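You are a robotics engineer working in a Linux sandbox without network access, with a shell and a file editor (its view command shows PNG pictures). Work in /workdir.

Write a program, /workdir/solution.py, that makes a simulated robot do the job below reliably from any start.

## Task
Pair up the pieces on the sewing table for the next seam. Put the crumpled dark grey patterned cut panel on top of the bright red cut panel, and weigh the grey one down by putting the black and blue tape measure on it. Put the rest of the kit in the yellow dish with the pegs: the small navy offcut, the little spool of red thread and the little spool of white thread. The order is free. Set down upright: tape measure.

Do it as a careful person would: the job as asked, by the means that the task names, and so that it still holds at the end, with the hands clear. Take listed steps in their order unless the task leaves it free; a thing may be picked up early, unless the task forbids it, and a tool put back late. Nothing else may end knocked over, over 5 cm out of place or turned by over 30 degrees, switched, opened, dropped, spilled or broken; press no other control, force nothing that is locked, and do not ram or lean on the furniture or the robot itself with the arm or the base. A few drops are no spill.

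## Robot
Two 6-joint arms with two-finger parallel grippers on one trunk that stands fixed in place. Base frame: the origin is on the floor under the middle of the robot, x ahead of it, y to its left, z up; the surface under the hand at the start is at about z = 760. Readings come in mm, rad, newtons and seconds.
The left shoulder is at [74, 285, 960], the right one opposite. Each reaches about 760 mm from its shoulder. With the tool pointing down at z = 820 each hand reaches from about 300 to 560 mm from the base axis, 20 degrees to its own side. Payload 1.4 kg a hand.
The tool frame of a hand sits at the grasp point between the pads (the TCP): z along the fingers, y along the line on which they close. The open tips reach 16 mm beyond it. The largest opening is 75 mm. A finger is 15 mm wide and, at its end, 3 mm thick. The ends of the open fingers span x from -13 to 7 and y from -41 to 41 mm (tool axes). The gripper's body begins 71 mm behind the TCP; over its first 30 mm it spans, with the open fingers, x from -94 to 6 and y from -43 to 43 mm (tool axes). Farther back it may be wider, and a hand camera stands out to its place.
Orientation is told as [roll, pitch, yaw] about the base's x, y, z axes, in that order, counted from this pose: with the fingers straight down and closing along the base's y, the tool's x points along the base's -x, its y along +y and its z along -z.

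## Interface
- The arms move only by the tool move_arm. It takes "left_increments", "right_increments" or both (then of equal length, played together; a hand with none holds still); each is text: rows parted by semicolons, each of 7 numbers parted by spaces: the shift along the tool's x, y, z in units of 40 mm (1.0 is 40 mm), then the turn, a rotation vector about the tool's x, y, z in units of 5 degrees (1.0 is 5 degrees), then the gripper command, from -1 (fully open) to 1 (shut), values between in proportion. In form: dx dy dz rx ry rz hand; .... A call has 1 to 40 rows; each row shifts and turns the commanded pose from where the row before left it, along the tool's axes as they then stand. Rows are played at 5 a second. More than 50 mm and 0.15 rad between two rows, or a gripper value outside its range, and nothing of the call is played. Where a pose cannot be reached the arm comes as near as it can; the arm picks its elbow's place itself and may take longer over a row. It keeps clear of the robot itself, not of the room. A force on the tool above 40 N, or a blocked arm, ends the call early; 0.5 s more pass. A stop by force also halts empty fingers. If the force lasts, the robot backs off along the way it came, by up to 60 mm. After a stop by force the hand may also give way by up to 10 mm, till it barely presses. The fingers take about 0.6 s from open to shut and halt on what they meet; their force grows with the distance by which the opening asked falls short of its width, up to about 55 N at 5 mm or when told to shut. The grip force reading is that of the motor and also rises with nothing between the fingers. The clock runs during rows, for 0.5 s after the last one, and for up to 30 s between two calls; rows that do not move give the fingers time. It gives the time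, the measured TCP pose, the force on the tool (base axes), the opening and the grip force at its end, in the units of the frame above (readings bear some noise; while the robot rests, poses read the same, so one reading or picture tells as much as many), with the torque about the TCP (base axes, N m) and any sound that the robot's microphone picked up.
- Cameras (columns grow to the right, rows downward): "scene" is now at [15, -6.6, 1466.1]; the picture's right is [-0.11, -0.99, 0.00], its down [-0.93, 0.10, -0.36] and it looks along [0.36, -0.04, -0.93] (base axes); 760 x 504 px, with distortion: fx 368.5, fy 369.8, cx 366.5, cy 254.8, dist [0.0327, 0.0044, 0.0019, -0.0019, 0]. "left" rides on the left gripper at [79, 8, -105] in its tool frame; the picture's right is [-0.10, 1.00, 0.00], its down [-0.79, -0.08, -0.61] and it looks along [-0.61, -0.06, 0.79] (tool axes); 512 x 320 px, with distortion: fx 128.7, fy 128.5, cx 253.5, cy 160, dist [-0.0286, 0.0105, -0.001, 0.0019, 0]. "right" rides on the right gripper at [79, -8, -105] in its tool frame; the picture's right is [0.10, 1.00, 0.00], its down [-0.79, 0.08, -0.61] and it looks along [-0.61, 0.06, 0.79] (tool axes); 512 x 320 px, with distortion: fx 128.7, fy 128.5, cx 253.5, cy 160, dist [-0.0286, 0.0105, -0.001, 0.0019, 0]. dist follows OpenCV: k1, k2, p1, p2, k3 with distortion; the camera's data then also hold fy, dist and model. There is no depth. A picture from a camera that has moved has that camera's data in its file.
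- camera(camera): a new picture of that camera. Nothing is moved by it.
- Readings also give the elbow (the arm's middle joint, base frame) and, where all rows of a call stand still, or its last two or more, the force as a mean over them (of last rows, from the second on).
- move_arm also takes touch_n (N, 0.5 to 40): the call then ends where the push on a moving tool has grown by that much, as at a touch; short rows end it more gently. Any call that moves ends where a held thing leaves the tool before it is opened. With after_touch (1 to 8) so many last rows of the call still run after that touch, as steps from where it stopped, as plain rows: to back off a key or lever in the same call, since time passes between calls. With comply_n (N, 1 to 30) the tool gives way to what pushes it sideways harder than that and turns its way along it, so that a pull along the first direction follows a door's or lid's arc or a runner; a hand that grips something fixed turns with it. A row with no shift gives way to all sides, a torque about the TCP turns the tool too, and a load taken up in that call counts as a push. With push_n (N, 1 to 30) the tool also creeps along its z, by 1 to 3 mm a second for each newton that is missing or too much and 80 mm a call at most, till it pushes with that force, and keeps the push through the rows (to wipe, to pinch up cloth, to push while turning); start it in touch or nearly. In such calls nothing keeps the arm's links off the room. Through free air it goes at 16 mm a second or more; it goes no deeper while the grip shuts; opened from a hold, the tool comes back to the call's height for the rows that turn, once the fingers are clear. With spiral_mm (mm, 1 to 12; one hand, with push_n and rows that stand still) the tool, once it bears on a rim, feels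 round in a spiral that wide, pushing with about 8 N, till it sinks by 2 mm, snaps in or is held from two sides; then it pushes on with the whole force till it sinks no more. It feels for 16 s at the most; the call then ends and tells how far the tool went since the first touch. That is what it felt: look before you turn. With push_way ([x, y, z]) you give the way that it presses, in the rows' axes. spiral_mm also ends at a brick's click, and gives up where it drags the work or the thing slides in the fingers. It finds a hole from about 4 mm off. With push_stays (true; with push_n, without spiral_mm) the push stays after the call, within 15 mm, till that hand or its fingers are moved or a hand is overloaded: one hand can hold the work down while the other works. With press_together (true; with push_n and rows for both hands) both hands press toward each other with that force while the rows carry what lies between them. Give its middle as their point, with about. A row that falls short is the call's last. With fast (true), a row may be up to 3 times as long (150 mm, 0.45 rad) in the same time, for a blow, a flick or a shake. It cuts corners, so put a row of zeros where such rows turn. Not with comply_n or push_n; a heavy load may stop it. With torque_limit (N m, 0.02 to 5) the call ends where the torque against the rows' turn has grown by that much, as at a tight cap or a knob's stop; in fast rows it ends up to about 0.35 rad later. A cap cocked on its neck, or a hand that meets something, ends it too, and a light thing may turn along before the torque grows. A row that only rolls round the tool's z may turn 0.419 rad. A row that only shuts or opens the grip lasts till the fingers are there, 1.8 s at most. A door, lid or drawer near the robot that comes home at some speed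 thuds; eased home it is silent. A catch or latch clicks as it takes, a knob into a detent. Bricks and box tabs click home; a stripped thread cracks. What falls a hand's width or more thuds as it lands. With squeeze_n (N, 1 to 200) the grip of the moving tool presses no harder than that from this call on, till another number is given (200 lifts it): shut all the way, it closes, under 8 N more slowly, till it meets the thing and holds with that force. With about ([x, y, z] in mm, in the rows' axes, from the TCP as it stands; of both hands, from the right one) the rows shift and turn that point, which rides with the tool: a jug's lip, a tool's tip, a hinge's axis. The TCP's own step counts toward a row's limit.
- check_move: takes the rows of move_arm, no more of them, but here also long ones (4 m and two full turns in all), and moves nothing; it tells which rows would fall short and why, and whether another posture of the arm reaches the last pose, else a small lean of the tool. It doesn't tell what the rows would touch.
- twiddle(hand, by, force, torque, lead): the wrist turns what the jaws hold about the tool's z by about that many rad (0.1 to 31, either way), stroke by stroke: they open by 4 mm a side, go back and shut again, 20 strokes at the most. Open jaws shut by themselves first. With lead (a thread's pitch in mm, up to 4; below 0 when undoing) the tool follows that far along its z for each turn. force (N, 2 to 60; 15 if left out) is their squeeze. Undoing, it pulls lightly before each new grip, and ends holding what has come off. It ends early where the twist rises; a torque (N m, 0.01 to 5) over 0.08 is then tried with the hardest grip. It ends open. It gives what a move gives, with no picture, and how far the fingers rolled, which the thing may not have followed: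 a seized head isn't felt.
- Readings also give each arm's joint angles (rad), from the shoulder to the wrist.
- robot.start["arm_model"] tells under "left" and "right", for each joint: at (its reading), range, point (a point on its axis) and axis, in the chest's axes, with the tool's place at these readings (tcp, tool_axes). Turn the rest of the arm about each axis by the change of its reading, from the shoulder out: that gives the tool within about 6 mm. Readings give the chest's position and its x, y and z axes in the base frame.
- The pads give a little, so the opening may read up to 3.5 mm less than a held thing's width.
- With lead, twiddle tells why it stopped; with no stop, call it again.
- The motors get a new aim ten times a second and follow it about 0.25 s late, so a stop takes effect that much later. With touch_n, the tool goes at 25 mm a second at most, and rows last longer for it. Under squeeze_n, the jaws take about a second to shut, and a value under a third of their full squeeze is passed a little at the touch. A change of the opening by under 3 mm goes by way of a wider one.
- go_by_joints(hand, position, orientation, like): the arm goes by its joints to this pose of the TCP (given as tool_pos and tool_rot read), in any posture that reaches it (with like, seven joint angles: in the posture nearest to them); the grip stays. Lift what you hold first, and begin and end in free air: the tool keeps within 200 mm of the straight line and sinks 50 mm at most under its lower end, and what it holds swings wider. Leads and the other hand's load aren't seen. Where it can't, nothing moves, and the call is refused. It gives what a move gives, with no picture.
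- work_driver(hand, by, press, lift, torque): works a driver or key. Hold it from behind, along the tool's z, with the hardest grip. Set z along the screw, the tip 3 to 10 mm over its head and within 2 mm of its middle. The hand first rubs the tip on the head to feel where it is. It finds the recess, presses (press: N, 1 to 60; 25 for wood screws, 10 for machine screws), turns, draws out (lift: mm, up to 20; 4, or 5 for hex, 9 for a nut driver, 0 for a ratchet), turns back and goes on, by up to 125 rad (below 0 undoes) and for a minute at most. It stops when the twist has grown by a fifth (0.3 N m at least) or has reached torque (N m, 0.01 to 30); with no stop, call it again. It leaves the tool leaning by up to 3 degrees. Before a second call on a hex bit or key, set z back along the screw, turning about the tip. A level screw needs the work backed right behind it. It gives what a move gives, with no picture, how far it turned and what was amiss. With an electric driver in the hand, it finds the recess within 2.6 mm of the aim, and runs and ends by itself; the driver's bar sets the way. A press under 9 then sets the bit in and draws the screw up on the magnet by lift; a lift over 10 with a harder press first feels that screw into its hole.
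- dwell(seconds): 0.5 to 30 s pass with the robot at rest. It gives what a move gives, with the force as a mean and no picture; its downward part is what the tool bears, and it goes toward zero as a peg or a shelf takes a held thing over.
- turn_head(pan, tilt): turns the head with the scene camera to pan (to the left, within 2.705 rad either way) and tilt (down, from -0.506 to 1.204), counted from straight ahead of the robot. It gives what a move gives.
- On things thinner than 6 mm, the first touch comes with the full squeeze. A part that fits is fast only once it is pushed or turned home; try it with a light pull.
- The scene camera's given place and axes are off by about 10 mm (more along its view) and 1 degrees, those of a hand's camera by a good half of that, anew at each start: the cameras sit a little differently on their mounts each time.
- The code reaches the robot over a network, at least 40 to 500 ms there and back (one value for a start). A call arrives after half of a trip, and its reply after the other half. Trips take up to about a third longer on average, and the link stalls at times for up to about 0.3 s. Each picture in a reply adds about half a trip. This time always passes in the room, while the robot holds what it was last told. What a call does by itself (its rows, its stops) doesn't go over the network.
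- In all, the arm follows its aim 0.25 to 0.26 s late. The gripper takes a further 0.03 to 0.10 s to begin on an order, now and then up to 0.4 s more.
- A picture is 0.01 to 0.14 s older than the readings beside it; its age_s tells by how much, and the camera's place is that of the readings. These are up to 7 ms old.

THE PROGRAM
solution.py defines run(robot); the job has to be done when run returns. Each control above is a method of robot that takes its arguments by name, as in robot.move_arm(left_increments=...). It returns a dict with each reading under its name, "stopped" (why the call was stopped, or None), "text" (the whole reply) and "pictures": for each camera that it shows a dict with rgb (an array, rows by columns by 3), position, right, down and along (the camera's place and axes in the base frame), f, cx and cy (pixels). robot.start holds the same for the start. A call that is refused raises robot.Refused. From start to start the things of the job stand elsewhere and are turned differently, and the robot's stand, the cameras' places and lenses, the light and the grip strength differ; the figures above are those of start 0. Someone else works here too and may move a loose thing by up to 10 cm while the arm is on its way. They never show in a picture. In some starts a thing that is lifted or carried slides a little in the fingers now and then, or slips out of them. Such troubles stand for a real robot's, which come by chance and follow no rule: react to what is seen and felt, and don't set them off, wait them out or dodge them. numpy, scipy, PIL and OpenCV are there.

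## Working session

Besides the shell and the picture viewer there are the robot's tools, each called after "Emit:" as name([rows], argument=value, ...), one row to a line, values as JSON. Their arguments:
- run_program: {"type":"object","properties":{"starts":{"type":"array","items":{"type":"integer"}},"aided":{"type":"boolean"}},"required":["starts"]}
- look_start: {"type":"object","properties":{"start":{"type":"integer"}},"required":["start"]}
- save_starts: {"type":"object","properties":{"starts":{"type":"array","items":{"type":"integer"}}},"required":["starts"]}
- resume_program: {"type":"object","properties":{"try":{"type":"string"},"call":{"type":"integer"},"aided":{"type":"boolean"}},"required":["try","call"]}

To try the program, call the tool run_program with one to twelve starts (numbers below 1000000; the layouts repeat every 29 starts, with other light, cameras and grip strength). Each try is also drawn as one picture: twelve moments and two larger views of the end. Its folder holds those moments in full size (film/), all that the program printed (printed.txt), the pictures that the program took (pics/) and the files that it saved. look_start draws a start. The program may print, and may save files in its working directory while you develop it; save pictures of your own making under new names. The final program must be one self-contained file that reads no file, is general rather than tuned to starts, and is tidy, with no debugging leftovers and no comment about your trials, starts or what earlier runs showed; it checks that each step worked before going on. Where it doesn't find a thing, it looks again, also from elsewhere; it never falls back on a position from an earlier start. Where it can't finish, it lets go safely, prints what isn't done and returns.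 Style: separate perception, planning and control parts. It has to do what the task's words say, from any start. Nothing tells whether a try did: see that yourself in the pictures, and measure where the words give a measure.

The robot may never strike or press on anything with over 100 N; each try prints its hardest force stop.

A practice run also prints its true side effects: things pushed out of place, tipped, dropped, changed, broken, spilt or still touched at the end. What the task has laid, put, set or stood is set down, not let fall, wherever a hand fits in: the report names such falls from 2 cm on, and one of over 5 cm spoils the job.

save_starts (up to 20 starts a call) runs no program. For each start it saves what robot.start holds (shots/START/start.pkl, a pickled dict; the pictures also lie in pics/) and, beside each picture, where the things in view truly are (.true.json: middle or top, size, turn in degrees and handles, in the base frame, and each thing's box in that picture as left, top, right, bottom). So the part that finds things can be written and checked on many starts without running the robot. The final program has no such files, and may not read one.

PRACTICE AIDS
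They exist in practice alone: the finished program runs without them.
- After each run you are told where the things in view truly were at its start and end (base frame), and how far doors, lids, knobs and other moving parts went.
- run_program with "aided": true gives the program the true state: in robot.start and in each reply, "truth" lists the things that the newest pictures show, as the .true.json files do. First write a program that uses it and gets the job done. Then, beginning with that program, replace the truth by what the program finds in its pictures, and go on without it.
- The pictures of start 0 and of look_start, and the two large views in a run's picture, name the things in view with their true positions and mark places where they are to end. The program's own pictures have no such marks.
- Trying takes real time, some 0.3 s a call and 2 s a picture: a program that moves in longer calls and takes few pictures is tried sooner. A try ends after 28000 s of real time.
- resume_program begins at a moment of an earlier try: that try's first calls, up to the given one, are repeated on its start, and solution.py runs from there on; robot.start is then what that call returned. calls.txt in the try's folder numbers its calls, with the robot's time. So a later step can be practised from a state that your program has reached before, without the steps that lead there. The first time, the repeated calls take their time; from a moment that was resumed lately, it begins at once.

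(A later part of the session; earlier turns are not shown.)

```bash
cd /workdir && cat src/c_plan.py
```

```text
# ======================================================================================
# Planning
# ======================================================================================

MACHINE_FRONT = 85.0     # free depth behind the seam, at any height
CLUTTER_FRONT = 45.0     # free depth behind the seam, close to the table
CLUTTER_HEIGHT = 50.0
OWN_SPACE = 395.0        # the radius that a folded arm sweeps
SHOULDER_RADIUS = 95.0
HOVER = 80.0             # the rise over a grasp from which the hand takes its first look
CARRY = 50.0             # the rise of its second look, at which things are also carried
CLASH = 100.0            # the risk from which a pose counts as touching something
DRAPE_LEAD = 44.0        # how far ahead of the fingers the middle of a draped panel comes to lie
DRAPE_SIZE = (170.0, 65.0)


@dataclass(frozen=True)
class Grip:
    """How a thing is held: the openings to take and to leave it, the squeeze, its widths when held."""
    taking: float
    leaving: float
    squeeze: float
    widths: tuple


GRIPS = {GREY: Grip(42, 42, 200, (0.8, 14)), OFFCUT: Grip(42, 35, 200, (0.8, 14)),
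         TAPE: Grip(75, 60, 200, (22, 73)), **dict.fromkeys(THREADS, Grip(60, 42, 25, (21, 47)))}


class Kinematics:
    """Closed-form inverse kinematics of one arm, with the sizes from the robot's own model."""

    JOINT_MARGIN = 0.07
    LEAST_BEND = 0.36

    def __init__(self, start, hand):
        model = start["arm_model"][hand]
        point = np.array(model["point"]) + start["chest position"]
        axis, angle = np.array(model["axis"]), np.array(model["at"])
        wrist = point[5] + axis[5] * ((point[4] - point[5]) @ axis[5])
        upper, fore = point[3] - point[1], point[4] - point[3]
        self.hand = hand
        self.base = np.array([*point[0, :2], point[1, 2]])
        self.shoulder = np.linalg.norm(point[1] - self.base)
        self.upper, self.fore = np.linalg.norm(upper), np.linalg.norm(fore)
        self.neck = np.linalg.norm(wrist - point[4])
        self.wrist = (wrist - model["tcp"] - start["chest position"]) @ np.array(model["tool_axes"])
        self.straight_elbow = angle[3] - np.arccos(unit(upper) @ unit(fore))
        self.limits = np.array(model["range"])[[0, 1, 3, 4, 5, 6]]

    def azimuth(self, position):
        return bearing(position[..., :3] - self.base)

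    def solve(self, poses):
        """Whether each pose is reached, and points on the wrist, whose motor juts out ahead."""
        axes = tool_axes(poses)
        wrist = poses[..., :3] + axes @ self.wrist
        azimuth = self.azimuth(wrist)
        out, across = heading(azimuth), heading(azimuth + 90)
        sideways = (axes[..., 2] * across).sum(-1)
        neck = unit(axes[..., 2] - sideways[..., None] * across)
        ahead = np.cross(neck, across)
        knuckle = wrist - self.neck * neck
        radius = ((knuckle - self.base) * out).sum(-1) - self.shoulder
        height = knuckle[..., 2] - self.base[2]
        cosine = (radius**2 + height**2 - self.upper**2 - self.fore**2) / (2 * self.upper * self.fore)
        bend = np.arccos(np.clip(cosine, -1, 1))
        lift = np.arctan2(radius, height) - np.arctan2(
            self.fore * np.sin(bend), self.upper + self.fore * np.cos(bend))
        elbow = bend + self.straight_elbow
        pitch = np.pi - np.arctan2((neck * out).sum(-1), -neck[..., 2]) - lift - elbow
        spin = np.arctan2(-(axes[..., 1] * ahead).sum(-1), -(axes[..., 0] * ahead).sum(-1))
        side = SIDE[self.hand]
        joints = np.stack([-side * np.radians(azimuth), lift, elbow, pitch,
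                           np.pi / 2 + side * np.arcsin(sideways), side * spin], -1)
        slack = np.minimum(joints - self.limits[:, 0], self.limits[:, 1] - joints).min(-1)
        reached = (slack > self.JOINT_MARGIN) & (bend > self.LEAST_BEND)
        outline = [wrist + reach * ahead + 33 * way
                   for reach in (50, 100) for way in (neck, -neck, across, -across)]
        return reached, np.stack(outline + [knuckle + 45 * ahead], -2)

    def folded(self, azimuth, radius=240.0):
        """A pose high over the table and close to the arm's base."""
        position = self.base + radius * heading(azimuth)
        return np.array([*position[:2], TABLE_Z + 215, azimuth, 0, 0])

    @property
    def parked(self):
        return self.folded(80.0 * SIDE[self.hand])


def finger_points(opening):
    return np.array([[x, side * (opening / 2 + thickness), z]
                     for z, back, full in ((16, -13, 3), (0, -25, 7), (-20, -42, 11), (-45, -65, 16))
                     for x in np.linspace(7, back, 3) for side in (-1, 1) for thickness in (0, full)])


def body_points(opening):
    """Points on the gripper's body and on its camera."""
    half = max(45, opening / 2 + 21)
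    body = itertools.product((6, -27, -60, -94), np.linspace(-half, half, 5), (-71, -101))
    motor = itertools.product((-9, -79), (-30, 30), (-135, -170, -200))
    camera = itertools.product((72, 102), (-22, 0, 22), (-100, -130))
    return np.array([*body, *motor, *camera, (35, 0, -130), (10, 0, -145)])


def backed_off(poses, rise):
    """Poses raised by rise, half way between straight up and back along the fingers."""
    way = UP - tool_axes(poses)[..., 2]
    return shifted(poses, rise * way / way[..., 2:])


def line(start, end, step=25.0, turn=6.0):
    """Poses evenly spaced from start (left out) to end."""
    change = end - start
    count = max(1, np.linalg.norm(change[:3]) / step, np.abs(change[3:]).sum() / turn)
    return start + np.linspace(0, 1, int(np.ceil(count)) + 1)[1:, None] * change


class Space:
    """What an arm has to keep clear of: the robot, the machine and the things that aren't ignored."""

    def __init__(self, arm, table, ignored=()):
        self.arm, self.seam = arm, table.seam
        self.things = [thing for name, thing in table.things.items() if name not in ignored]

    def risk(self, poses, opening, load=None):
        """Zero for roomy poses, growing as gaps get narrow, infinite for those out of reach."""
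        reached, wrist = self.arm.solve(poses)
        fingers = placed(finger_points(opening), poses)
        if load is not None:
            fingers = np.concatenate([fingers, poses[..., None, :3] + load], -2)
        body = placed(body_points(opening), poses)
        whole = np.concatenate([fingers, body, wrist], -2)
        from_base = np.linalg.norm((whole - self.arm.base)[..., :2], axis=-1)
        depth = np.where(from_base > OWN_SPACE, self.seam.depth(whole), -np.inf)
        gaps = [(MOUNT.distance(whole), 8, 25), (from_base - SHOULDER_RADIUS, 0, 25),
                (body[..., 2] - TABLE_Z, 10, 30), (MACHINE_FRONT - depth, 0, 45),
                (np.maximum(CLUTTER_FRONT - depth, whole[..., 2] - TABLE_Z - CLUTTER_HEIGHT), -30, 15)]
        for thing in self.things:
            gaps += [(thing.distance(fingers), -2, 14), (thing.distance(body), 4, 25)]
        risk = np.where(reached, 0.0, np.inf)
        for gap, least, roomy in gaps:
            narrow = np.maximum(roomy - gap.min(-1), 0) / (roomy - least)
            risk = risk + np.where(narrow > 1, CLASH * narrow, 10 * narrow**2)
        return risk

    def cost(self, poses, opening, rise):
        """What speaks against coming down to each pose: risk, little reach to spare, a twisted wrist."""
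        cost = np.full(len(poses), np.inf)
        reached = self.arm.solve(poses)[0]
        if not reached.any():
            return cost
        poses = poses[reached]
        azimuth = self.arm.azimuth(poses)
        risk = np.max([self.risk(backed_off(poses, h), opening) for h in np.linspace(0, rise, 4)], 0)
        for spare, h in itertools.product((10, 25), (0, rise)):
            risk += 2.0 * ~self.arm.solve(shifted(backed_off(poses, h), spare * heading(azimuth)))[0]
        twist = np.abs(poses[:, 3] - azimuth) / 60 + np.abs(poses[:, 4] - 12) / 15 + np.abs(poses[:, 5]) / 4
        cost[reached] = np.where(risk < CLASH, risk + twist, np.inf)
        return cost

    def route(self, start, goal, opening, load=None):
        """The waypoints of a short and roomy way to goal, or None."""
        first, last = self.arm.azimuth(start), self.arm.azimuth(goal)
        stops = 2 + int(abs(last - first) // 30)
        middle = (start + goal) / 2
        inward = -heading(self.arm.azimuth(middle))
        ways = [[]] + [[shifted(start, rise * UP), shifted(middle, rise * UP + aside * inward),
                        shifted(goal, rise * UP)]
                       for rise in (0, 20, 40, 70) for aside in (-100, -50, 0, 50, 100)]
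        for radius, a, b in itertools.product((240, 300), (0, 1), (0, 1)):
            ways.append([self.arm.folded(azimuth, radius)
                         for azimuth in np.linspace(first, last, stops)[a:stops - b]])
        allowed = max(CLASH, *(self.risk(np.array([start, goal]), opening, load) + 20))
        best, best_cost = None, np.inf
        for way in ways:
            corners = [start, *way, goal]
            poses = np.concatenate([line(a, b, 15) for a, b in zip(corners, corners[1:])])
            risk = self.risk(poses, opening, load)
            cost = risk.sum() + 0.2 * len(poses) + (0 if load is None else 0.1 * poses[:, 2].max())
            if risk.max() < allowed and cost < best_cost:
                best, best_cost = corners[1:], cost
        return best


def load_points(thing, seat):
    """Points round the foot of a held thing, from the TCP, with room for sag and sway."""
    if thing.name in CLOTHS:
        return ring(30, -32, range(0, 360, 45))
    foot = seat[2] - max(thing.size[1:]) / 2 - 5
    return np.concatenate([ring(thing.size[0] / 2 + margin, foot, range(0, 360, 20)) for margin in (-12, 8)])


def unwound(arm, poses):
    """The poses with their yaws brought within half a turn of the arm's own way."""
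    azimuth = arm.azimuth(poses)
    return np.column_stack([poses[:, :3], azimuth + wrap(poses[:, 3] - azimuth), poses[:, 4:]])


def pose_grid(arm, spots, yaws, leans, rolls=(0,)):
    """All poses at the spots with these angles, and the index of the spot of each."""
    rows = np.array([[index, *spot, *angles] for (index, spot), angles
                     in itertools.product(enumerate(spots), itertools.product(yaws, leans, rolls))], float)
    return unwound(arm, rows[:, 1:]), rows[:, 0].astype(int)


def at_height(points, height):
    return points * [1, 1, 0] + (TABLE_Z + height) * UP


# ---- Ways to take hold of each kind of thing: poses, and a cost for each ----

LEANS = range(0, 56, 5)
TAPE_LEANS = range(-40, 51, 5)
ANY_YAW = range(0, 360, 15)


def panel_grasps(arm, panel, table):
    """Pinches on the panel's middle line near one end; an end with no cloth under it is better."""
    options = []
    for yaw in (panel.yaw, panel.yaw + 180):
        along = panel.cover @ heading(yaw)
        inset = min(33, panel.size[0] / 2)
        spot = panel.cover[np.abs(along - np.percentile(along, 1) - inset) < 10].mean(0)
        poses, _ = pose_grid(arm, [at_height(spot, TIP_REACH)], yaw + np.arange(-90, 91, 15), LEANS)
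        on_red = table.things[RED].margin(spot) > -15
        options.append((poses, np.abs(wrap(poses[:, 3] - yaw)) / 5 + 25 * on_red))
    return [np.concatenate(part) for part in zip(*options)]


def offcut_grasps(arm, offcut, table):
    spots = offcut.centre + 18 * lattice(1, 1, 0) @ level_axes(offcut.yaw)
    off_centre = np.linalg.norm(spots - offcut.centre, axis=1)
    poses, index = pose_grid(arm, at_height(spots, TIP_REACH), offcut.yaw + np.array(ANY_YAW), LEANS[::2])
    spot_cost = off_centre * (0.3 + 2 * (offcut.margin(spots) < 8))
    return poses, spot_cost[index] + np.abs(wrap(poses[:, 3] - offcut.yaw, 90)) / 15 + poses[:, 4] / 10


def tape_grasps(arm, tape, table):
    """Across its flat sides; one that lies is taken by its rim, from over its round top."""
    if not tape.upright:
        spot = tape.centre + 3 * UP - 3 * heading(tape.yaw + 90)
        poses, _ = pose_grid(arm, [spot], (tape.yaw - 90, tape.yaw + 90), TAPE_LEANS)
        return poses, np.zeros(len(poses))
    yaws = [tape.yaw + half + skew for half in (0, 180) for skew in (-12, 0, 12)]
    spots = [tape.centre + along * heading(tape.yaw) for along in (0, -12, 12)]
    poses, index = pose_grid(arm, spots, yaws, TAPE_LEANS[4:], (-20, -10, 0, 10, 20))
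    return poses, np.abs(wrap(poses[:, 3] - tape.yaw, 180)) / 4 + 8 * (index > 0)


def spool_grasps(arm, spool, table):
    """The hand aims short, the more the more it leans, so that its fingers cross the spool's middle."""
    if not spool.upright:
        yaws = [spool.yaw + half + skew for half in (0, 180) for skew in (-20, 0, 20, 90)]
        poses, _ = pose_grid(arm, [spool.centre + 6 * UP], yaws, LEANS, (-12, 0, 12))
        skew = np.abs(wrap(poses[:, 3] - spool.yaw, 180))
        return shifted(poses, -4 * heading(poses[:, 3])), np.minimum(skew / 6, 5)
    yaws = arm.azimuth(spool.centre) + np.arange(-120, 121, 10)
    poses, index = pose_grid(arm, [spool.centre + 6 * UP] * 3, yaws, LEANS[2:])
    short = 3 + 0.1 * poses[:, 4] + 4 * index
    return shifted(poses, -short[:, None] * heading(poses[:, 3])), 6.0 * index


# ---- Ways to set each kind of thing down ----


def drape_path(release):
    """From where the panel hangs free, down and backward to where it is let go."""
    ahead = heading(release[..., 3])
    return [shifted(release, forward * ahead + rise * UP) for forward, rise in ((70, 150), (62, 75), (0, 0))]


def panel_releases(arm, panel, table):
    """Drapes that leave the panel over the middle of the red one."""
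    red = table.things[RED]
    middles = [red.centre + (x, y, 0) for x in (-30, -15, 0, 15, 30) for y in (-20, 0, 20)]
    poses, _ = pose_grid(arm, at_height(np.array(middles), 35), ANY_YAW, (5, 15, 25))
    shares = np.array(list(itertools.product(np.linspace(-0.45, 0.45, 7), (-0.4, 0, 0.4), [0])))
    draped = poses[:, None, :3] + shares * (*DRAPE_SIZE, 0) @ level_axes(poses[:, 3])
    outside = ramp(red.margin(draped), 5, -15).mean(-1)
    cost = 25 * outside + np.linalg.norm(poses[:, :2] - red.centre[:2], axis=1) / 8
    poses[:, :3] -= DRAPE_LEAD * heading(poses[:, 3])
    space = Space(arm, table, CLOTHS)
    risk = np.max([space.risk(stage, 0) for stage in drape_path(poses)[:-1]], 0)
    return poses, cost + np.where(risk < CLASH, risk, np.inf)


def tape_releases(arm, tape, table):
    """Places with grey all round them and red under that."""
    grey, red = table.things[GREY], table.things[RED]
    spots = grey.centre + 8 * lattice(7, 4, 0) @ level_axes(grey.yaw)
    near = np.linalg.norm((spots[:, None] - grey.cover)[..., :2], axis=-1) < 38
    bare = 1 - near.sum(-1) * CELL**2 / (np.pi * 38**2)
    cost = 40 * bare + 15 * ramp(red.margin(spots), 25, -10) + np.linalg.norm(spots - grey.centre, axis=1) / 8
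    best = np.argsort(cost)[[0, 1, 2, 4, 6, 9, 12, 16, 20, 25, 30, 40]]
    poses, index = pose_grid(arm, at_height(spots[best], TAPE_SIZE[2] / 2 + 4), ANY_YAW, TAPE_LEANS)
    return poses, cost[best][index]


def dish_spots(dish, offsets, height):
    return dish.centre + np.array(offsets) @ level_axes(dish.yaw)[:2] + (height - DISH_SIZE[2] / 2) * UP


def offcut_releases(arm, offcut, table):
    """Over the middle of the dish, with the fingers opening along it."""
    dish = table.things[DISH]
    spots = dish_spots(dish, [(0, 0)], 39)
    poses, _ = pose_grid(arm, spots, dish.yaw + np.array(ANY_YAW), LEANS)
    return poses, np.abs(wrap(poses[:, 3] - dish.yaw - 90, 180)) / 15 + poses[:, 4] / 10


def spool_releases(arm, spool, table):
    """Over the gaps between the pegs, clear of the other spool and, if it can be, of the offcut."""
    dish = table.things[DISH]
    spots = dish_spots(dish, list(itertools.product((-22, 0, 22), (-13, 13))), PEG_TOPS + spool.size[2] / 2)
    cost = np.zeros(len(spots))
    for name, other in table.things.items():
        if name != spool.name and GOALS.get(name) == DISH:
            gap = np.linalg.norm((spots - other.centre)[:, :2], axis=1)
            cost += (2 if name == OFFCUT else 40) * ramp(gap, 48, 20)
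    poses, index = pose_grid(arm, spots, dish.yaw + np.array(ANY_YAW), LEANS)
    return poses, cost[index] + (not spool.upright) * np.abs(wrap(poses[:, 3] - dish.yaw, 180)) / 30


WAYS = {GREY: (panel_grasps, panel_releases), TAPE: (tape_grasps, tape_releases),
        OFFCUT: (offcut_grasps, offcut_releases), **dict.fromkeys(THREADS, (spool_grasps, spool_releases))}


@dataclass
class Plan:
    """One hand's poses to take and to leave a thing.

    seat is the thing's centre in the hand's level axes; stop is a place on the way, if it goes only there.
    """
    hand: str
    grasp: np.ndarray
    release: np.ndarray
    seat: np.ndarray
    cost: float
    stop: Thing = None


def seat_of(thing, pose):
    return np.zeros(3) if thing.name in CLOTHS else level_axes(pose[3]) @ (thing.centre - pose[:3]) * [1, 0, 1]


def leaving_leans(thing, grasps):
    """A rigid thing is left at the lean at which it was taken; a lying tape measure is tipped onto its foot."""
    if thing.name == TAPE and not thing.upright:
        return grasps[:, 4] - 85 * np.sign(wrap(grasps[:, 3] - thing.yaw))
    return grasps[:, 4]


def carried_along(arm, grasps, thing, stop):
    """Where each grasp ends up when the thing is brought to stop."""
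    poses = grasps + np.array([0, 0, 0, stop.yaw - thing.yaw, 0, 0])
    poses[:, :3] = stop.centre + thing.local(grasps[:, :3]) @ level_axes(stop.yaw)
    return unwound(arm, poses)


def plan_move(arm, name, table, stop=None, like=None, held=False):
    """The best way for one arm to bring a thing to its goal, or to a stop on the way; or None.

    With like, an earlier plan, it keeps close to that; once the thing is held, to its very grasp.
    """
    thing, grip = table.things[name], GRIPS[name]
    find_grasps, find_releases = WAYS[name]
    space = Space(arm, table, (name, *CLOTHS))
    if held:
        grasps, grasp_costs = like.grasp[None], np.zeros(1)
    else:
        grasps, grasp_costs = find_grasps(arm, thing, table)
        grasp_costs = grasp_costs + space.cost(grasps, grip.taking, HOVER)
        grasps, grasp_costs = grasps[np.isfinite(grasp_costs)], grasp_costs[np.isfinite(grasp_costs)]
        if not len(grasps):
            return None
    seat = like.seat if held else seat_of(thing, grasps[grasp_costs.argmin()])
    if stop:
        releases = carried_along(arm, grasps, thing, stop)
        release_costs, matching = 0.0, np.eye(len(grasps), dtype=bool)
    else:
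        releases, release_costs = find_releases(arm, thing, table)
        releases = shifted(releases, -seat @ level_axes(releases[:, 3]))
        matching = (leaving_leans(thing, grasps)[:, None] == releases[:, 4]) | (name in CLOTHS)
        wanted = matching.any(0)
        releases, release_costs, matching = releases[wanted], release_costs[wanted], matching[:, wanted]
        space = Space(arm, table, (name, GOALS[name], *CLOTHS))
        if not len(releases):
            return None
    release_costs = release_costs + space.cost(releases, grip.leaving, HOVER)
    if like:
        grasp_costs += np.abs(grasps - like.grasp)[:, 3:].sum(1) / 4
        release_costs += np.abs(releases - like.release).sum(1) / 40
    costs = np.where(matching, grasp_costs[:, None] + release_costs, np.inf)
    i, j = np.unravel_index(costs.argmin(), costs.shape)
    return Plan(arm.hand, grasps[i], releases[j], seat, costs[i, j], stop) if np.isfinite(costs[i, j]) else None


def best_plan(arms, name, table, stop=None):
    plans = [plan_move(arm, name, table, stop) for arm in arms]
    return min(filter(None, plans), key=lambda plan: plan.cost, default=None)


def plan_detour(arms, name, table):
    """A move to a free place from which one of the hands can bring the thing on to its goal; or None."""
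    thing = table.things[name]
    middle = at_height((thing.centre + table.things[GOALS[name]].centre) / 2, thing.size[2] / 2)
    spots = middle + 50 * lattice(3, 4, 0) @ level_axes(bearing(table.seam.normal))
    room = np.min([other.distance(spots) for other in table.things.values() if other is not thing], 0)
    on_board = np.abs(table.seam.depth(spots) + BOARD_DEPTH / 2) < BOARD_DEPTH / 2 - 45
    if RED in table.things:
        on_board &= (spots - table.things[RED].centre) @ np.cross(table.seam.normal, UP) > 0
    spots = sorted(spots[on_board & (room > 50)], key=lambda spot: np.linalg.norm(spot - middle))
    for spot, turn in itertools.product(spots[:4], (0, 45, -45, 90, -90, 135, -135)):
        stop = replace(thing, centre=spot, yaw=thing.yaw + turn)
        plan = best_plan(arms, name, table, stop)
        onward = (Table(table.seam, table.things | {name: replace(stop, yaw=stop.yaw + miss)}) for miss in (-15, 15))
        if plan and all(best_plan(arms, name, later) for later in onward):
            return plan
    return None


def plan_pull(space, grasp):
    """Up, back and a little to the left, which draws the panel out from under its neighbours."""
    back, left = -heading(grasp[3]), np.cross(UP, space.seam.normal)
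    paths = [np.array([shifted(grasp, share * length * back + 10 * left + rise * UP)
                       for share, rise in ((0.3, 50), (0.9, 100), (1, 165))]) for length in (85, 55, 25, 0)]
    return min(paths, key=lambda path: min(space.risk(path, 0).max(), 1000) // 10)


def plan_look(arms, table, point):
    """The arm, and the pose for it, that give a good view of a point; None if there is none."""
    options = []
    for arm in arms:
        spots = [at_height(point + ahead * heading(arm.azimuth(point)), 130) for ahead in (0, 60, -60, -120)]
        poses, index = pose_grid(arm, spots, ANY_YAW, (0, 15, 30, 45))
        costs = Space(arm, table).cost(poses, FULL_OPENING, 0) + 3 * index
        options.append((costs.min(), arm.hand, poses[costs.argmin()]))
    cost, hand, pose = min(options, key=lambda option: option[0])
    return (hand, pose) if np.isfinite(cost) else None


def is_in_place(name, table):
    """Whether a thing is seen where the job wants it."""
    thing, goal = table.things.get(name), table.things.get(GOALS[name])
    if not (thing and goal):
        return False
    if name == GREY:
        return goal.margin(thing.centre) > 0 and (goal.margin(thing.cover) > -8).mean() > 0.7
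    if name == TAPE:
        return thing.upright and goal.margin(thing.centre) > 8
    if name == OFFCUT:
        return goal.margin(thing.centre) > 10 and (goal.margin(thing.cover) > -12).mean() > 0.85
    return goal.margin(thing.centre) > 0
```

```bash
cd /workdir && cat src/d_control.py src/e_job.py
```

```text
# ======================================================================================
# Control
# ======================================================================================


class StepFailed(Exception):
    """A step did not work out; the job looks again before it goes on."""


class Link:
    """The robot, with its latest readings."""

    def __init__(self, robot):
        self.robot = robot
        self.readings = robot.start

    def call(self, control, **arguments):
        try:
            self.readings = control(**arguments)
        except self.robot.Refused as refusal:
            raise StepFailed(f"a move was refused: {refusal}") from refusal

    def move(self, rows, **options):
        """Plays rows of equal number, given for each hand."""
        texts = {f"{hand}_increments": "; ".join(" ".join(f"{v:.5f}" for v in row) for row in part)
                 for hand, part in rows.items()}
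        self.call(self.robot.move_arm, **texts, **options)

    def move_by_joints(self, hand, pose):
        angles = Rotation.from_matrix(tool_axes(pose) @ FINGERS_DOWN).as_euler("xyz")
        self.call(self.robot.go_by_joints, hand=hand, position=pose[:3].tolist(), orientation=angles.tolist())

    def turn_head(self, pan, tilt):
        self.robot.turn_head(pan=pan, tilt=tilt)

    def picture(self, camera):
        return self.robot.camera(camera=camera)["pictures"][camera]


class Arm:
    """Moves one hand, and keeps track of the pose that it was last told."""

    MOST_ROWS = 40

    def __init__(self, link, hand):
        self.link, self.hand = link, hand
        self.kinematics = Kinematics(link.readings, hand)
        self.command = self.pose
        self.opening = FULL_OPENING

    def reading(self, name):
        return np.array(self.link.readings[f"{self.hand}_{name}"])

    @property
    def pose(self):
        position = self.reading("tool_pos")
        axes = Rotation.from_euler("xyz", self.reading("tool_rot")).as_matrix() @ FINGERS_DOWN
        return pose_of(position, axes, self.kinematics.azimuth(position))

    @property
    def width(self):
        return float(self.reading("gripper_width"))

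    def row(self, start, end):
        axes = tool_axes(start)
        turn = Rotation.from_matrix(axes.T @ tool_axes(end)).as_rotvec(degrees=True)
        return [*((end - start)[:3] @ axes / 40), *(turn / 5), 1 - 2 * self.opening / FULL_OPENING]

    def play(self, poses, **options):
        for first in range(0, len(poses), self.MOST_ROWS):
            part = [self.command, *poses[first:first + self.MOST_ROWS]]
            self.link.move({self.hand: [self.row(a, b) for a, b in zip(part, part[1:])]}, **options)
            reply = self.link.readings
            if reply["stopped"] or "short by" in reply["text"]:
                self.command = self.pose
                raise StepFailed(reply["stopped"] or f"the {self.hand} arm fell short")
            self.command = np.array(part[-1], float)

    def path(self, waypoints, speed):
        """One pose for each row of a way through the waypoints at speed (mm a second)."""
        corners = [self.command, *waypoints]
        return np.concatenate([line(a, b, speed / 5, 7.5) for a, b in zip(corners, corners[1:])])

    def move(self, *waypoints, speed=150.0):
        self.play(self.path(waypoints, speed))

    def settle(self, target, level=False):
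        """Goes to target and makes up for the lag of the soft joints; with level, not for that in height."""
        self.move(target, speed=75)
        for _ in range(2):
            miss = (target - self.pose)[:3] * [1, 1, not level]
            aim = shifted(self.command, 0.9 * miss)
            if not (2.5 < np.linalg.norm(miss) < 25 and self.kinematics.solve(aim)[0]):
                break
            self.move(aim, speed=75)

    def touch_down(self, lowest, step, press):
        """Lowers the hand in steps, till it stops following and its command lies press under it."""
        while self.pose[2] > lowest and self.pose[2] - self.command[2] < press + 12:
            height = self.pose[2]
            self.move(shifted(self.command, -step * UP))
            if height - self.pose[2] < 0.4 * step and self.pose[2] - self.command[2] > press:
                break

    def grip(self, opening, **options):
        self.opening = opening
        self.play([self.command], **options)

    def holds(self, grip):
        return self.opening == 0 and grip.widths[0] < self.width < grip.widths[1]

    def travel(self, space, goal, load=None, share=1.0):
        """Goes through free air to goal, or a share of the way, round whatever stands there."""
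        waypoints = space.route(self.command, goal, max(self.opening, self.width), load)
        if waypoints is None:
            raise StepFailed(f"the {self.hand} arm has no free way")
        poses = self.path(waypoints, 200 if load is None else 120)
        self.play(poses[:max(round(share * len(poses)), 1)])
        lag = np.abs(self.pose - self.command)
        if lag[:3].max() > 25 or lag[3:].max() > 6:
            self.command = self.pose
            raise StepFailed(f"the {self.hand} arm did not get there")

    def withdraw(self, rise):
        """Draws the hand back and up, as far as the arm's reach allows."""
        for share in (1, 0.6, 0.3):
            goal = backed_off(self.command, share * rise)
            if self.kinematics.solve(goal)[0]:
                return self.move(goal, speed=75)

    def park(self, space=None):
        """Draws the hand in, high over the table, and swings it out of the head camera's view."""
        arm = self.kinematics
        if np.allclose(self.command, arm.parked):
            return
        waypoints = space and space.route(self.command, arm.parked, self.opening)
        swing = np.linspace(arm.azimuth(self.command), arm.parked[3], 5)
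        try:
            self.move(*(waypoints or map(arm.folded, swing)), speed=200)
        except StepFailed:
            if not self.link.readings["stopped"]:
                self.link.move_by_joints(self.hand, arm.folded(arm.azimuth(self.command)))
                self.command = arm.folded(arm.azimuth(self.command))
            raise


# ======================================================================================
# The job
# ======================================================================================


class Scout:
    """Takes the pictures and keeps the table's state up to date."""

    HEAD_POSES = ((0.0, 1.05), (-0.4, 1.15), (0.45, 1.15))
    SAME_PLACE = 38.0    # the most by which the head's and a hand's camera disagree

    def __init__(self, link, arms):
        self.link, self.arms = link, arms
        self.table = None
        self.correction = np.zeros(3)
        self.head = None
        self.first_views = {hand: (Picture(link.readings["pictures"][hand]), arms[hand].pose) for hand in arms}
        self.camera_shifts = {}

    def clear_view(self):
        """Parks both arms; the first time, each hand's camera also finds its own place."""
        for hand, arm in self.arms.items():
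            arm.park(self.table and Space(arm.kinematics, self.table))
            if hand not in self.camera_shifts:
                views = [self.first_views[hand], (Picture(self.link.picture(hand)), arm.pose)]
                self.camera_shifts[hand] = camera_shift(views)

    def overview(self, head):
        if head != self.head:
            self.link.turn_head(*head)
            self.head = head
        return Picture(self.link.picture("scene"), self.correction)

    def close_up(self, arm):
        return Picture(self.link.picture(arm.hand), tool_axes(arm.pose) @ self.camera_shifts[arm.hand])

    def survey(self):
        """Looks over the whole table, and again from elsewhere for whatever doesn't show.

        An offcut that was seen in the dish may be hidden under the spools.
        """
        self.clear_view()
        names, seen = {*GOALS, *GOALS.values()}, {}
        if self.table and is_in_place(OFFCUT, self.table):
            names.remove(OFFCUT)
        for head in self.HEAD_POSES:
            picture = self.overview(head)
            seam = self.table.seam if self.table else find_seam(picture)
            if seam:
                self.table = self.table or Table(seam, {})
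                seen = find_all(picture, self.table) | seen
            if names <= seen.keys():
                break
        if not self.table:
            raise StepFailed("the sewing table is not in view")
        for thing in sorted(seen.values(), key=lambda thing: thing.name != DISH):
            self.note(thing)
        for name in sorted(names - seen.keys()):
            self.search(name)
        return self.table

    def note(self, thing):
        """What lies in the dish goes with it; a cloth that the head sees only in part keeps its outline."""
        things = self.table.things
        known = things.get(thing.name)
        for name in GOALS:
            if GOALS[name] == thing.name == DISH and is_in_place(name, self.table):
                things[name] = things[name].moved(thing.centre - known.centre)
        partial = (known and thing.name in CLOTHS and not thing.seen_close
                   and len(thing.cover) < 0.9 * len(known.cover) and (known.margin(thing.cover) > -15).mean() > 0.95)
        if not partial:
            things[thing.name] = thing

    def inspect(self, name, point, last):
        """Looks for a thing round a point with a hand's camera."""
        view = plan_look([arm.kinematics for arm in self.arms.values()], self.table, point)
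        if view is None:
            return None
        arm = self.arms[view[0]]
        arm.opening = FULL_OPENING
        arm.travel(Space(arm.kinematics, self.table), view[1])
        thing = find_close(self.close_up(arm), self.table, name, point, 200, last)
        if thing:
            self.note(thing)
        self.clear_view()
        return thing

    def search(self, name):
        """Tries a thing's last place, and then the whole board, from close up."""
        things, seam = self.table.things, self.table.seam
        last = things.pop(name, None)
        if last and self.inspect(name, last.centre, last):
            return
        goal = things.get(GOALS.get(name))
        board = [seam.normal * (seam.offset - 130) + along * np.cross(UP, seam.normal)
                 for along in range(-500, 501, 250)]
        for point in ([goal.centre] if goal else []) + board:
            if self.inspect(name, point, None):
                return

    def sight(self, arm, name):
        """Finds a thing from the hand over it, as far round its last place as it may have been moved."""
        known = self.table.things[name]
        radius = 135 + (known.size[0] / 2 if name in CLOTHS else 0)
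        thing = find_close(self.close_up(arm), self.table, name, known.centre, radius, known)
        if thing is None:
            raise StepFailed(f"the {name} does not show from the {arm.hand} hand")
        shift = (thing.centre - known.centre) * [1, 1, 0]
        turn = wrap(thing.yaw - known.yaw, 180) if name == TAPE else 0
        if np.linalg.norm(shift) < self.SAME_PLACE and abs(turn) < 25 and thing.upright == known.upright:
            thing.yaw -= 0.5 * turn
            if not known.seen_close and name != GREY and np.allclose(thing.size, known.size, rtol=0.15):
                self.recalibrate(shift)
        self.note(thing)

    def recalibrate(self, shift):
        """Brings the head camera's places toward those that the hands' cameras give."""
        step = shift * (0.5 if self.correction.any() else 1.0)
        self.correction += step
        self.table.correct(step)


class Transfer:
    """One hand brings one thing to its goal."""

    def __init__(self, scout, arm, name, plan):
        self.scout, self.arm, self.name, self.plan = scout, arm, name, plan
        self.table, self.grip = scout.table, GRIPS[name]
        self.load = None

    def space(self, *ignored):
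        return Space(self.arm.kinematics, self.table, ignored)

    @property
    def thing(self):
        return self.table.things[self.name]

    def replan(self, held=False):
        plan = plan_move(self.arm.kinematics, self.name, self.table, self.plan.stop, self.plan, held)
        if plan is None:
            raise StepFailed(f"the {self.arm.hand} arm has no safe way to move the {self.name}")
        self.plan = plan

    def check_hold(self):
        if not self.arm.holds(self.grip):
            raise StepFailed(f"the {self.name} is not between the fingers")

    def carry_out(self):
        try:
            self.home_in()
            self.take()
            if self.name == GREY:
                self.drape()
            else:
                self.carry()
                self.lower(self.plan.release)
            self.let_go()
        except StepFailed:
            self.give_up()
            raise
        finally:
            if self.load is not None and self.name in CLOTHS:
                del self.table.things[self.name]

    def view_goal(self):
        """Shows the panel that is to be covered to the hand that will cover it."""
        view = plan_look([self.arm.kinematics], self.table, self.table.things[GOALS[self.name]].centre)
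        if view:
            self.arm.travel(self.space(), view[1])
            self.scout.sight(self.arm, GOALS[self.name])
            self.replan()

    def home_in(self):
        """Comes down over the thing in two stages; at each it looks and corrects till it is in line."""
        self.arm.opening = self.grip.taking
        if GOALS[self.name] in CLOTHS and not self.plan.stop:
            self.view_goal()
        rise = HOVER
        for _ in range(7):
            aim = self.plan.grasp
            self.arm.travel(self.space(), backed_off(aim, rise))
            self.scout.sight(self.arm, self.name)
            self.replan()
            off = np.linalg.norm(self.plan.grasp - aim)
            if rise == CARRY and off < (20 if self.name in CLOTHS else 12):
                return
            rise = CARRY if off < 30 else HOVER
        raise StepFailed(f"the {self.name} does not stay in one place")

    def take(self):
        arm, grasp = self.arm, self.plan.grasp
        arm.move(backed_off(grasp, CARRY - 5), speed=75)
        if self.name in CLOTHS:
            arm.settle(shifted(grasp, 10 * UP))
            arm.touch_down(grasp[2] - 14, step=5, press=4)
            arm.move(shifted(arm.command, -8 * UP))
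        else:
            if not self.thing.upright:
                arm.settle(backed_off(grasp, 35))
            arm.settle(grasp)
        self.note_seat(self.thing)
        arm.grip(0, squeeze_n=self.grip.squeeze)
        self.check_hold()

    def note_seat(self, thing):
        self.plan.seat = seat_of(thing, self.arm.pose)
        self.load = load_points(thing, self.plan.seat)

    def drape(self):
        space = self.space(*CLOTHS)
        hanging, *laying = drape_path(self.plan.release)
        self.arm.move(*plan_pull(space, self.plan.grasp), speed=90)
        self.arm.travel(space, hanging, self.load)
        self.check_hold()
        self.arm.move(*laying, speed=75)

    def carry(self):
        """Brings the thing over its goal, low over the table."""
        self.arm.move(backed_off(self.plan.grasp, CARRY), speed=75)
        if self.name == TAPE and self.thing.upright:
            self.carry_tape()
        elif GOALS[self.name] == DISH and not self.plan.stop:
            self.carry_to_dish()
        else:
            self.approach()

    def approach(self, share=1.0):
        self.check_hold()
        above = shifted(self.plan.release, 38 * UP) if self.name == TAPE else backed_off(self.plan.release, 32)
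        self.arm.travel(self.space(self.name, *CLOTHS), above, self.load, share)
        self.check_hold()

    def carry_tape(self):
        """Watches how the tape measure sits in the fingers, so that it is not dragged into the cloth."""
        if self.tape_slide() > 15:
            raise StepFailed(f"the {TAPE} slid in the fingers")
        for share in (0.5, 1.0):
            self.approach(share)
            slide = self.tape_slide()
            if slide > 6:
                self.arm.move(shifted(self.arm.command, slide * UP), speed=75)
            self.replan(held=True)

    def tape_slide(self):
        """How far the tape measure has sunk in the fingers since the last look."""
        self.check_hold()
        hub, before = find_held_tape(self.scout.close_up(self.arm), self.arm.pose), self.plan.seat[2]
        if hub is not None:
            self.note_seat(replace(self.thing, centre=hub))
        return before - self.plan.seat[2]

    def carry_to_dish(self):
        """Looks at the dish from over it, and follows it if it was moved."""
        for _ in range(3):
            self.approach()
            before = self.table.things[DISH].centre
            self.scout.sight(self.arm, DISH)
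            self.replan(held=True)
            if np.linalg.norm(self.table.things[DISH].centre - before) < 25:
                return self.approach()
        raise StepFailed("the dish does not stay in one place")

    def lower(self, pose):
        """Lowers the held thing until it bears on what is under it; the tape measure flattens the folds."""
        arm = self.arm
        if self.name in CLOTHS:
            return arm.settle(pose)
        rise, step, press = (30, 6, 9) if self.name == TAPE else (10, 4, 5)
        arm.settle(shifted(pose, rise * UP), level=True)
        arm.touch_down(pose[2] - 22, step, press)
        self.check_hold()
        centre = arm.pose[:3] + self.plan.seat @ level_axes(pose[3])
        dish = self.table.things.get(DISH)
        floor = PEG_TOPS if dish and dish.margin(centre) > 0 else 0.0
        self.table.things[self.name] = replace(self.thing, centre=centre, floor=floor)

    def let_go(self):
        self.arm.grip(max(self.grip.leaving, min(self.arm.width + 15, FULL_OPENING)))
        self.arm.withdraw(HOVER)

    def give_up(self):
        """Puts back what the hand still holds, and draws the hand clear."""
        arm, grasp = self.arm, self.plan.grasp
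        if arm.opening == 0 and arm.width > self.grip.widths[0]:
            if np.linalg.norm((arm.pose - grasp)[:3]) > 20:
                sunk = 10 if self.name in CLOTHS else seat_of(self.thing, grasp)[2] - self.plan.seat[2]
                place = shifted(grasp, sunk * UP)
                arm.travel(self.space(self.name), backed_off(place, 32), self.load)
                self.lower(place)
            self.let_go()
        else:
            arm.withdraw(max(TABLE_Z + 115 - arm.command[2], 10))
            arm.grip(self.grip.taking)


class Job:
    TRIES = 6

    def __init__(self, robot):
        link = Link(robot)
        self.arms = {hand: Arm(link, hand) for hand in SIDE}
        self.scout = Scout(link, self.arms)
        self.tries = dict.fromkeys(GOALS, 0)
        self.undone = list(GOALS)

    def next_transfer(self, table):
        """The first step that is still to do and can be done now."""
        for name in self.undone:
            waiting = name == TAPE and GREY in self.undone
            if waiting or self.tries[name] >= self.TRIES or not {name, GOALS[name]} <= table.things.keys():
                continue
            arms = [arm.kinematics for arm in self.arms.values()]
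            plan = best_plan(arms, name, table) or (name not in CLOTHS and plan_detour(arms, name, table))
            if plan:
                self.tries[name] += 1
                return Transfer(self.scout, self.arms[plan.hand], name, plan)
        return None

    def carry_out(self):
        """Looks, does one step, and looks again, until a look shows nothing more that it can do."""
        failed_looks = 0
        while failed_looks < 3:
            try:
                failed_looks += 1
                table = self.scout.survey()
                failed_looks = 0
                self.undone = [name for name in GOALS if not is_in_place(name, table)]
                transfer = self.next_transfer(table)
                if transfer is None:
                    break
                transfer.carry_out()
            except StepFailed as failure:
                print(f"Looking again: {failure}")
        for name in self.undone:
            print(f"Not done: the {name} is not {'in' if GOALS[name] == DISH else 'on'} the {GOALS[name]}.")


def run(robot):
    Job(robot).carry_out()
```

```bash
cd /workdir && cat dev/t2.py dev/t3.py dev/ed.py dev/log.py dev/rep.py; cat dev/util.py; ls runs
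```

```text
# offline checks on logged runs with calibrated mounts
from dev.util import *
import dev.S as S,os,time
_m={}
def pose(o,h): return S.pose_of(*toolframe(o,h),0)
def mount(r,h):
    f='/workdir/view/mounts.pkl'
    if not _m and os.path.exists(f): _m.update(pickle.load(open(f,'rb')))
    if (r,h) not in _m:
        L=load('/workdir/runs/'+r);st=L[0][2];v=[(S.Picture(st['pictures'][h]),pose(st,h))]
        v+=[(S.Picture(p),pose(o,h)) for i,c,p,t,o in pics(L,[h]) if o[h+'_gripper_width']>74][:1]
        _m[r,h]=S.camera_shift(v);pickle.dump(_m,open(f,'wb'))
    return _m[r,h]
def pic(r,c,p,o): return S.Picture(p,toolframe(o,c)[1]@mount(r,c))
def tru(t,n): return [x for x in t or [] if x['name']==n]
if __name__=='__main__':
  if 'tape' in sys.argv:
    for r,i,c,p,t,o in handviews('tape measure'):
        x=tru(t,'tape measure')
        if not x or o[c+'_gripper_width']<70 or (r[:3]=='010' and 40<i<140): continue
        x=x[0];t0=time.time();f=S.find_tape(pic(r,c,p,o),S.Area(np.array(x['centre'])+[7,5,0],135))
        print(r[9:],i,f and '%s y%.0f q%.2f%s'%((f.centre-x['centre'])[:2].round(),S.wrap(f.yaw-x['yaw']),f.quality,'' if f.upright else 'L'),end=' | ')
    print(time.time()-t0)
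  if 'dish' in sys.argv:
    for r,i,c,p,x,o in held():
        d=tru(load('runs/'+r)[i][2]['truth'],'peg dish')
        if not d or x['name']!='thread spool': continue
        d=d[0];P=pic(r,c,p,o);f=S.find_dish(P,S.Area(np.array(d['centre']),135));A=S.level_axes(pose(o,c)[3])
        print(r[9:],i,'l%.0f q%.2f'%(pose(o,c)[4],f.quality),(A@(f.centre-d['centre'])).round(),round(S.wrap(f.yaw-d['yaw'],180)),end=' | ')
    print()
  if 'spool' in sys.argv:
    for n in S.THREADS:
      for r,i,c,p,t,o in handviews(n):
        if o[c+'_gripper_width']<50 or (r=='010_start21' and i>243): continue
        ps=pose(o,c);x=min(tru(t,'thread spool'),key=lambda x:np.linalg.norm(x['centre']-ps[:3]));P=pic(r,c,p,o);A=S.level_axes(ps[3])
        f=S.find_spool(P,S.Area(np.array(x['centre']),60),n)
        print(r[9:],i,'l%.0f'%ps[4],f and ('q%.2f%s %s'%(f.quality,'' if f.upright else 'L',(A@(f.centre-x['centre'])).round().astype(int))),end=' | ')
      print()
# replay all head-camera surveys of logged runs; print only disagreements with truth
from dev.t2 import *
from dataclasses import replace
from multiprocessing import Pool
def one(r):
    L=load(r);T=None;out=[];n=0;t0=time.time();sp=None;last={}
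    for i,c,p,t,o in pics(L,['scene']):
        P=S.Picture(p);T=T or S.Table(S.find_seam(P),{});F=S.find_all(P,T);n+=1
        for k,nm in ((S.TAPE,'tape measure'),(S.DISH,'peg dish'),(S.GREY,'grey cut panel'),(S.RED,'red cut panel'),(S.OFFCUT,'navy offcut')):
            if tru(t,nm): last[k]=tru(t,nm)[0]
        if len(tru(t,'thread spool'))==2: last.update(zip(S.THREADS,tru(t,'thread spool')))
        off=F[S.DISH].centre-last[S.DISH]['centre'] if S.DISH in F else 0
        for k,x in last.items():
            if k not in F:
                if k!=S.OFFCUT or x['centre'][2]<768: out.append('%d no %s'%(i,k[:7]))
            else:
                e=(F[k].centre-x['centre']-off)[:2]
                if np.linalg.norm(e)>(40 if k in(S.RED,S.GREY) else 18) or F[k].upright!=(x.get('tilt',0)<45): out.append('%d %s %s q%.2f %s'%(i,k[:7],e.round(),F[k].quality,'U' if F[k].upright else 'L'))
        if S.RED in T.things: F.pop(S.RED,0)
        T.things.update(F)
    return '%s n=%d %.0fs: '%(r[5:],n,(time.time()-t0)/n)+'; '.join(out[:14])
if __name__=='__main__':
    cv2.setNumThreads(1)
    for l in Pool(2).imap(one,sorted(glob.glob('runs/'+sys.argv[1]))): print(l)
def sub(path,a,b):
    s=open(path).read();assert s.count(a)==1,(s.count(a),a);open(path,'w').write(s.replace(a,b))
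def between(path,a,b,new):
    s=open(path).read();i=s.index(a);j=s.index(b,i) if b else len(s);open(path,'w').write(s[:i]+new+s[j:])
A,B,C,D,E=['/workdir/src/'+n+'.py' for n in('a_common','b_perceive','c_plan','d_control','e_job')]


import pickle as _pickle, time as _time
np.set_printoptions(precision=1,suppress=True,linewidth=200)
def _tr(*a):
    with open('trace.txt','a') as f: print(len(LOG.log)-1,*a,file=f)
class _Log:
    def __init__(s,robot): s.r=robot; s.start=robot.start; s.log=[('start',{},robot.start)]
    def __getattr__(s,n):
        f=getattr(s.r,n)
        if n=='Refused': return f
        def g(**k):
            o=f(**k); s.log.append((n,k,o))
            if n=='move_arm' and (o['stopped'] or any(w in o['text'] for w in('short by','leant','sound','thud','hear'))): _tr('TEXT',o['stopped'],'|',[l for l in o['text'].splitlines() if not l.startswith(('left_','right_','chest','head','clock'))])
            return o
        return g
    def save(s): _pickle.dump([(n,k,dict(o)) for n,k,o in s.log],open('log.pkl','wb'))
def _th(t): return '%s %s y%.0f q%.2f%s%s'%(t.name,t.centre,t.yaw,t.quality,'' if t.upright else ' LYING',' %.0fx%.0f'%t.size[:2] if t.cover is not None else '')
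def _hook(c,n,after):
    f=getattr(c,n)
    def g(s,*a,**k):
        try: return f(s,*a,**k)
        finally: after(s,*a)
    setattr(c,n,g)
_hook(Arm,'play',lambda s,*a:_tr(' ',s.hand[0],s.command,(s.pose-s.command)[:3],s.reading('wrist_force'),s.width))
_hook(Scout,'survey',lambda s:(_tr('SURVEY',s.correction,'; '.join(map(_th,s.table.things.values()))),LOG.save()))
_hook(Scout,'sight',lambda s,a,n:_tr('SIGHT',_th(s.table.things[n])))
_hook(Transfer,'__init__',lambda s,*a:_tr('STEP',s.name,'Plan',s.plan.hand[0],s.plan.grasp.round(),s.plan.release.round(),'c%.0f'%s.plan.cost,'STOP' if s.plan.stop else ''))
_hook(Transfer,'note_seat',lambda s,*a:_tr('SEAT',s.plan.seat))
_print=print
def print(*a,**k):
    _print(*a,**k)
    if not k: _tr('TEXT >>',*a)
_run=run
def run(robot):
    global LOG
    LOG=r=_Log(robot); t0=_time.time()
    try: _run(r)
    finally: r.save(); print('real',round(_time.time()-t0))
from dev.util import *
import re
def changes(L):
    last={};out={}
    for i,c,p,t,o in pics(L):
        k=0;sp=[x for x in t or [] if x['name']=='thread spool']
        for x in t or []:
            n=x['name']
            if n=='thread spool':
                if len(sp)<2: continue
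                n=['redS','whiteS'][k];k+=1
            elif n not in('tape measure','peg dish','navy offcut','grey cut panel','red cut panel'): continue
            v=np.array([*x['centre'],x.get('tilt',0)])
            if n in last and np.abs(v-last[n]).max()>3 and (c=='scene' or n=='peg dish'): out.setdefault(i,[]).append('%s %s tilt %d yaw %s'%(n[:6],[int(a) for a in v[:3]],v[3],x.get('yaw')))
            if c=='scene' or n=='peg dish': last[n]=v
    return out
if __name__=='__main__':
  for r in sorted(glob.glob('runs/'+sys.argv[1])):
    print('==',r);L=load(r);ev=[(i,' TRUE '+'; '.join(v)) for i,v in changes(L).items()]
    for l in open(r+'/trace.txt'):
        i=int(l.split()[0]);l=re.sub(r'\.\d(?=[ \],])|array|np.float64|(?<=\d)\.(?=[ \],])|(?<=\.\d\d)\d+','',l[len(str(i)):].rstrip());l=re.sub(' +',' ',l).replace(' ,',',')
        if re.match(r' (%s)'%(sys.argv[2] if sys.argv[2:] else 'STEP|SIGHT|TEXT'),l): ev.append((i,l[:330 if 'SURV' in l else 170]))
    lo,hi=map(int,sys.argv[3:5]) if sys.argv[3:] else (0,1e9)
    for i,l in sorted(ev,key=lambda e:e[0]):
        if lo<=i<=hi: print(i,l,sep='')
import sys,cv2,pickle,glob,json,numpy as np
sys.path.insert(0,'/workdir/dev');sys.path.insert(0,'/workdir')
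from mont import mont
from scipy.spatial.transform import Rotation as Rot
np.set_printoptions(precision=1,suppress=True,linewidth=170)
def load(run):
    if isinstance(run,int): run=glob.glob(f'/workdir/runs/{run:03d}_*')[0]
    return pickle.load(open(run+'/log.pkl','rb'))
def pics(log,cam=None):
    out=[];last=None
    for i,(n,k,o) in enumerate(log):
        if 'left_tool_pos' in o: last=o
        for c,p in o.get('pictures',{}).items():
            if n!='start' and (cam is None or c in cam): out.append((i,c,p,o.get('truth'),last))
    return out
def bgr(p,s=1): 
    i=np.ascontiguousarray(p['rgb'][...,::-1])
    return cv2.resize(i,None,fx=s,fy=s,interpolation=cv2.INTER_CUBIC) if s!=1 else i
def proj(p,P):
    P=np.asarray(P,float);R=np.array([p['right'],p['down'],p['along']]);q=(P-p['position'])@R.T
    x=q[...,0]/q[...,2];y=q[...,1]/q[...,2];k1,k2,p1,p2,k3=p['dist'];r=x*x+y*y;d=1+k1*r+k2*r*r
    return np.stack([p['f']*(x*d+2*p1*x*y+p2*(r+2*x*x))+p['cx'],p['fy']*(y*d+p1*(r+2*y*y)+2*p2*x*y)+p['cy']],-1)
def top(p,z=760,xr=(850,100),yr=(700,-750),res=1.):
    X,Y=np.meshgrid(np.arange(xr[0],xr[1],-res),np.arange(yr[0],yr[1],-res),indexing='ij')
    u=proj(p,np.stack([X,Y,X*0+z],-1)).astype(np.float32)
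    return cv2.remap(bgr(p),u[...,0],u[...,1],cv2.INTER_CUBIC)
def overlay(p,truth,s=2):
    im=bgr(p,s)
    def pl(P,col=(0,255,0)):
        P=np.array(P,float)
        if (((P-p['position'])@p['along'])<20).any(): return
        u=(proj(p,P)+.5)*s-.5
        if np.abs(u).max()<5000: cv2.polylines(im,[np.int32(u*16)],True,col,1,cv2.LINE_AA,4)
    for t in truth:
        if 'own_corners' in t: pl(t['own_corners'])
        elif 'size' in t and t['tilt']<15:
            a,b,h=np.array(t['size'])/2;R=Rot.from_euler('z',t['yaw'],degrees=True).as_matrix()
            pts=[[a*np.cos(x),a*np.sin(x),h] for x in np.linspace(0,6.28,16)] if 'spool' in t['name'] else [[a,b,h],[-a,b,h],[-a,-b,h],[a,-b,h]]
            pl(np.array(pts)@R.T+t['centre'])
            if 'tape' in t['name'] or 'spool' in t['name']: pl((np.array(pts)*[1,1,-1])@R.T+t['centre'],(255,255,0))
    return im
def crop(p,c,half=(110,80),s=3):
    u=proj(p,c);x=int(np.clip(u[0]-half[0],0,p['rgb'].shape[1]-2*half[0]));y=int(np.clip(u[1]-half[1],0,p['rgb'].shape[0]-2*half[1]))
    return cv2.resize(bgr(p)[y:y+2*half[1],x:x+2*half[0]],None,fx=s,fy=s,interpolation=cv2.INTER_CUBIC)
def sheet(run,c,sel=None,cols=4,name='a'):
    P=pics(load(run));
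    if sel is not None: P=[P[i] for i in sel] if not isinstance(sel,slice) else P[sel]
    cv2.imwrite(f'/workdir/view/{name}.png',mont([crop(p,c,(95,80),2) if k=='scene' else cv2.resize(bgr(p)[:230,118:391],(380,320),interpolation=cv2.INTER_CUBIC) for i,k,p,*_ in P],cols,[x[0] for x in P]))
def surveys(pat='00[4578]_*'):
    for r in sorted(glob.glob('/workdir/runs/'+pat)):
        i,c,p,t,o=pics(load(r),['scene'])[0]
        yield r.split('/')[-1],p,t
def tagged(tag,pat='007_*'):
    for r in sorted(glob.glob('/workdir/runs/'+pat)):
        L=load(r)
        for i,c,p,t,o in pics(L):
            if L[i][1].get('tag','').startswith(tag): yield r.split('/')[-1],L[i][1].get('tag',''),c,p,t,o,pics(L,['scene'])[0][3]
def toolframe(o,h):
    return np.array(o[h+'_tool_pos']),Rot.from_euler('xyz',o[h+'_tool_rot']).as_matrix()@np.diag([-1.,1,-1])
def held(pat='01*',lo=20,hi=40):
    for r in sorted(glob.glob('/workdir/runs/'+pat)):
        L=load(r)
        for i,c,p,t,o in pics(L,['left','right']):
            if lo<o[c+'_gripper_width']<hi and o[c+'_gripper_force']>5:
                P,R=toolframe(o,c)
                x=min([x for x in t if x['name'] in('thread spool','tape measure')],key=lambda x:np.linalg.norm(x['centre']-P))
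                yield r.split('/')[-1],i,c,p,x,o
def steps(r):
    return [(int(l.split()[0]),l.split('STEP ')[1].split(' Plan')[0]) for l in open(r+'/trace.txt') if ' STEP ' in l]
def handviews(name,pat='0[01][90-9]_*'):
    import os
    for r in sorted(glob.glob('/workdir/runs/'+pat)):
        if not os.path.exists(r+'/trace.txt'): continue
        L=load(r);st=steps(r)
        for i,c,p,t,o in pics(L,['left','right']):
            b=[s for s in st if s[0]<i]
            if b and b[-1][1]==name and not any('scene' in L[k][2].get('pictures',{}) for k in range(b[-1][0]+1,i)): yield r.split('/')[-1],i,c,p,t,o
003_start17
004_start0
005_start1
006_start1
007_start13
007_start2
007_start21
007_start5
007_start8
007_start9
008_start3
008_start4
008_start6
009_start1
009_start7
010_start17
010_start21
010_start7
011_start10
011_start13
011_start22
011_start25
011_start5
011_start9
```

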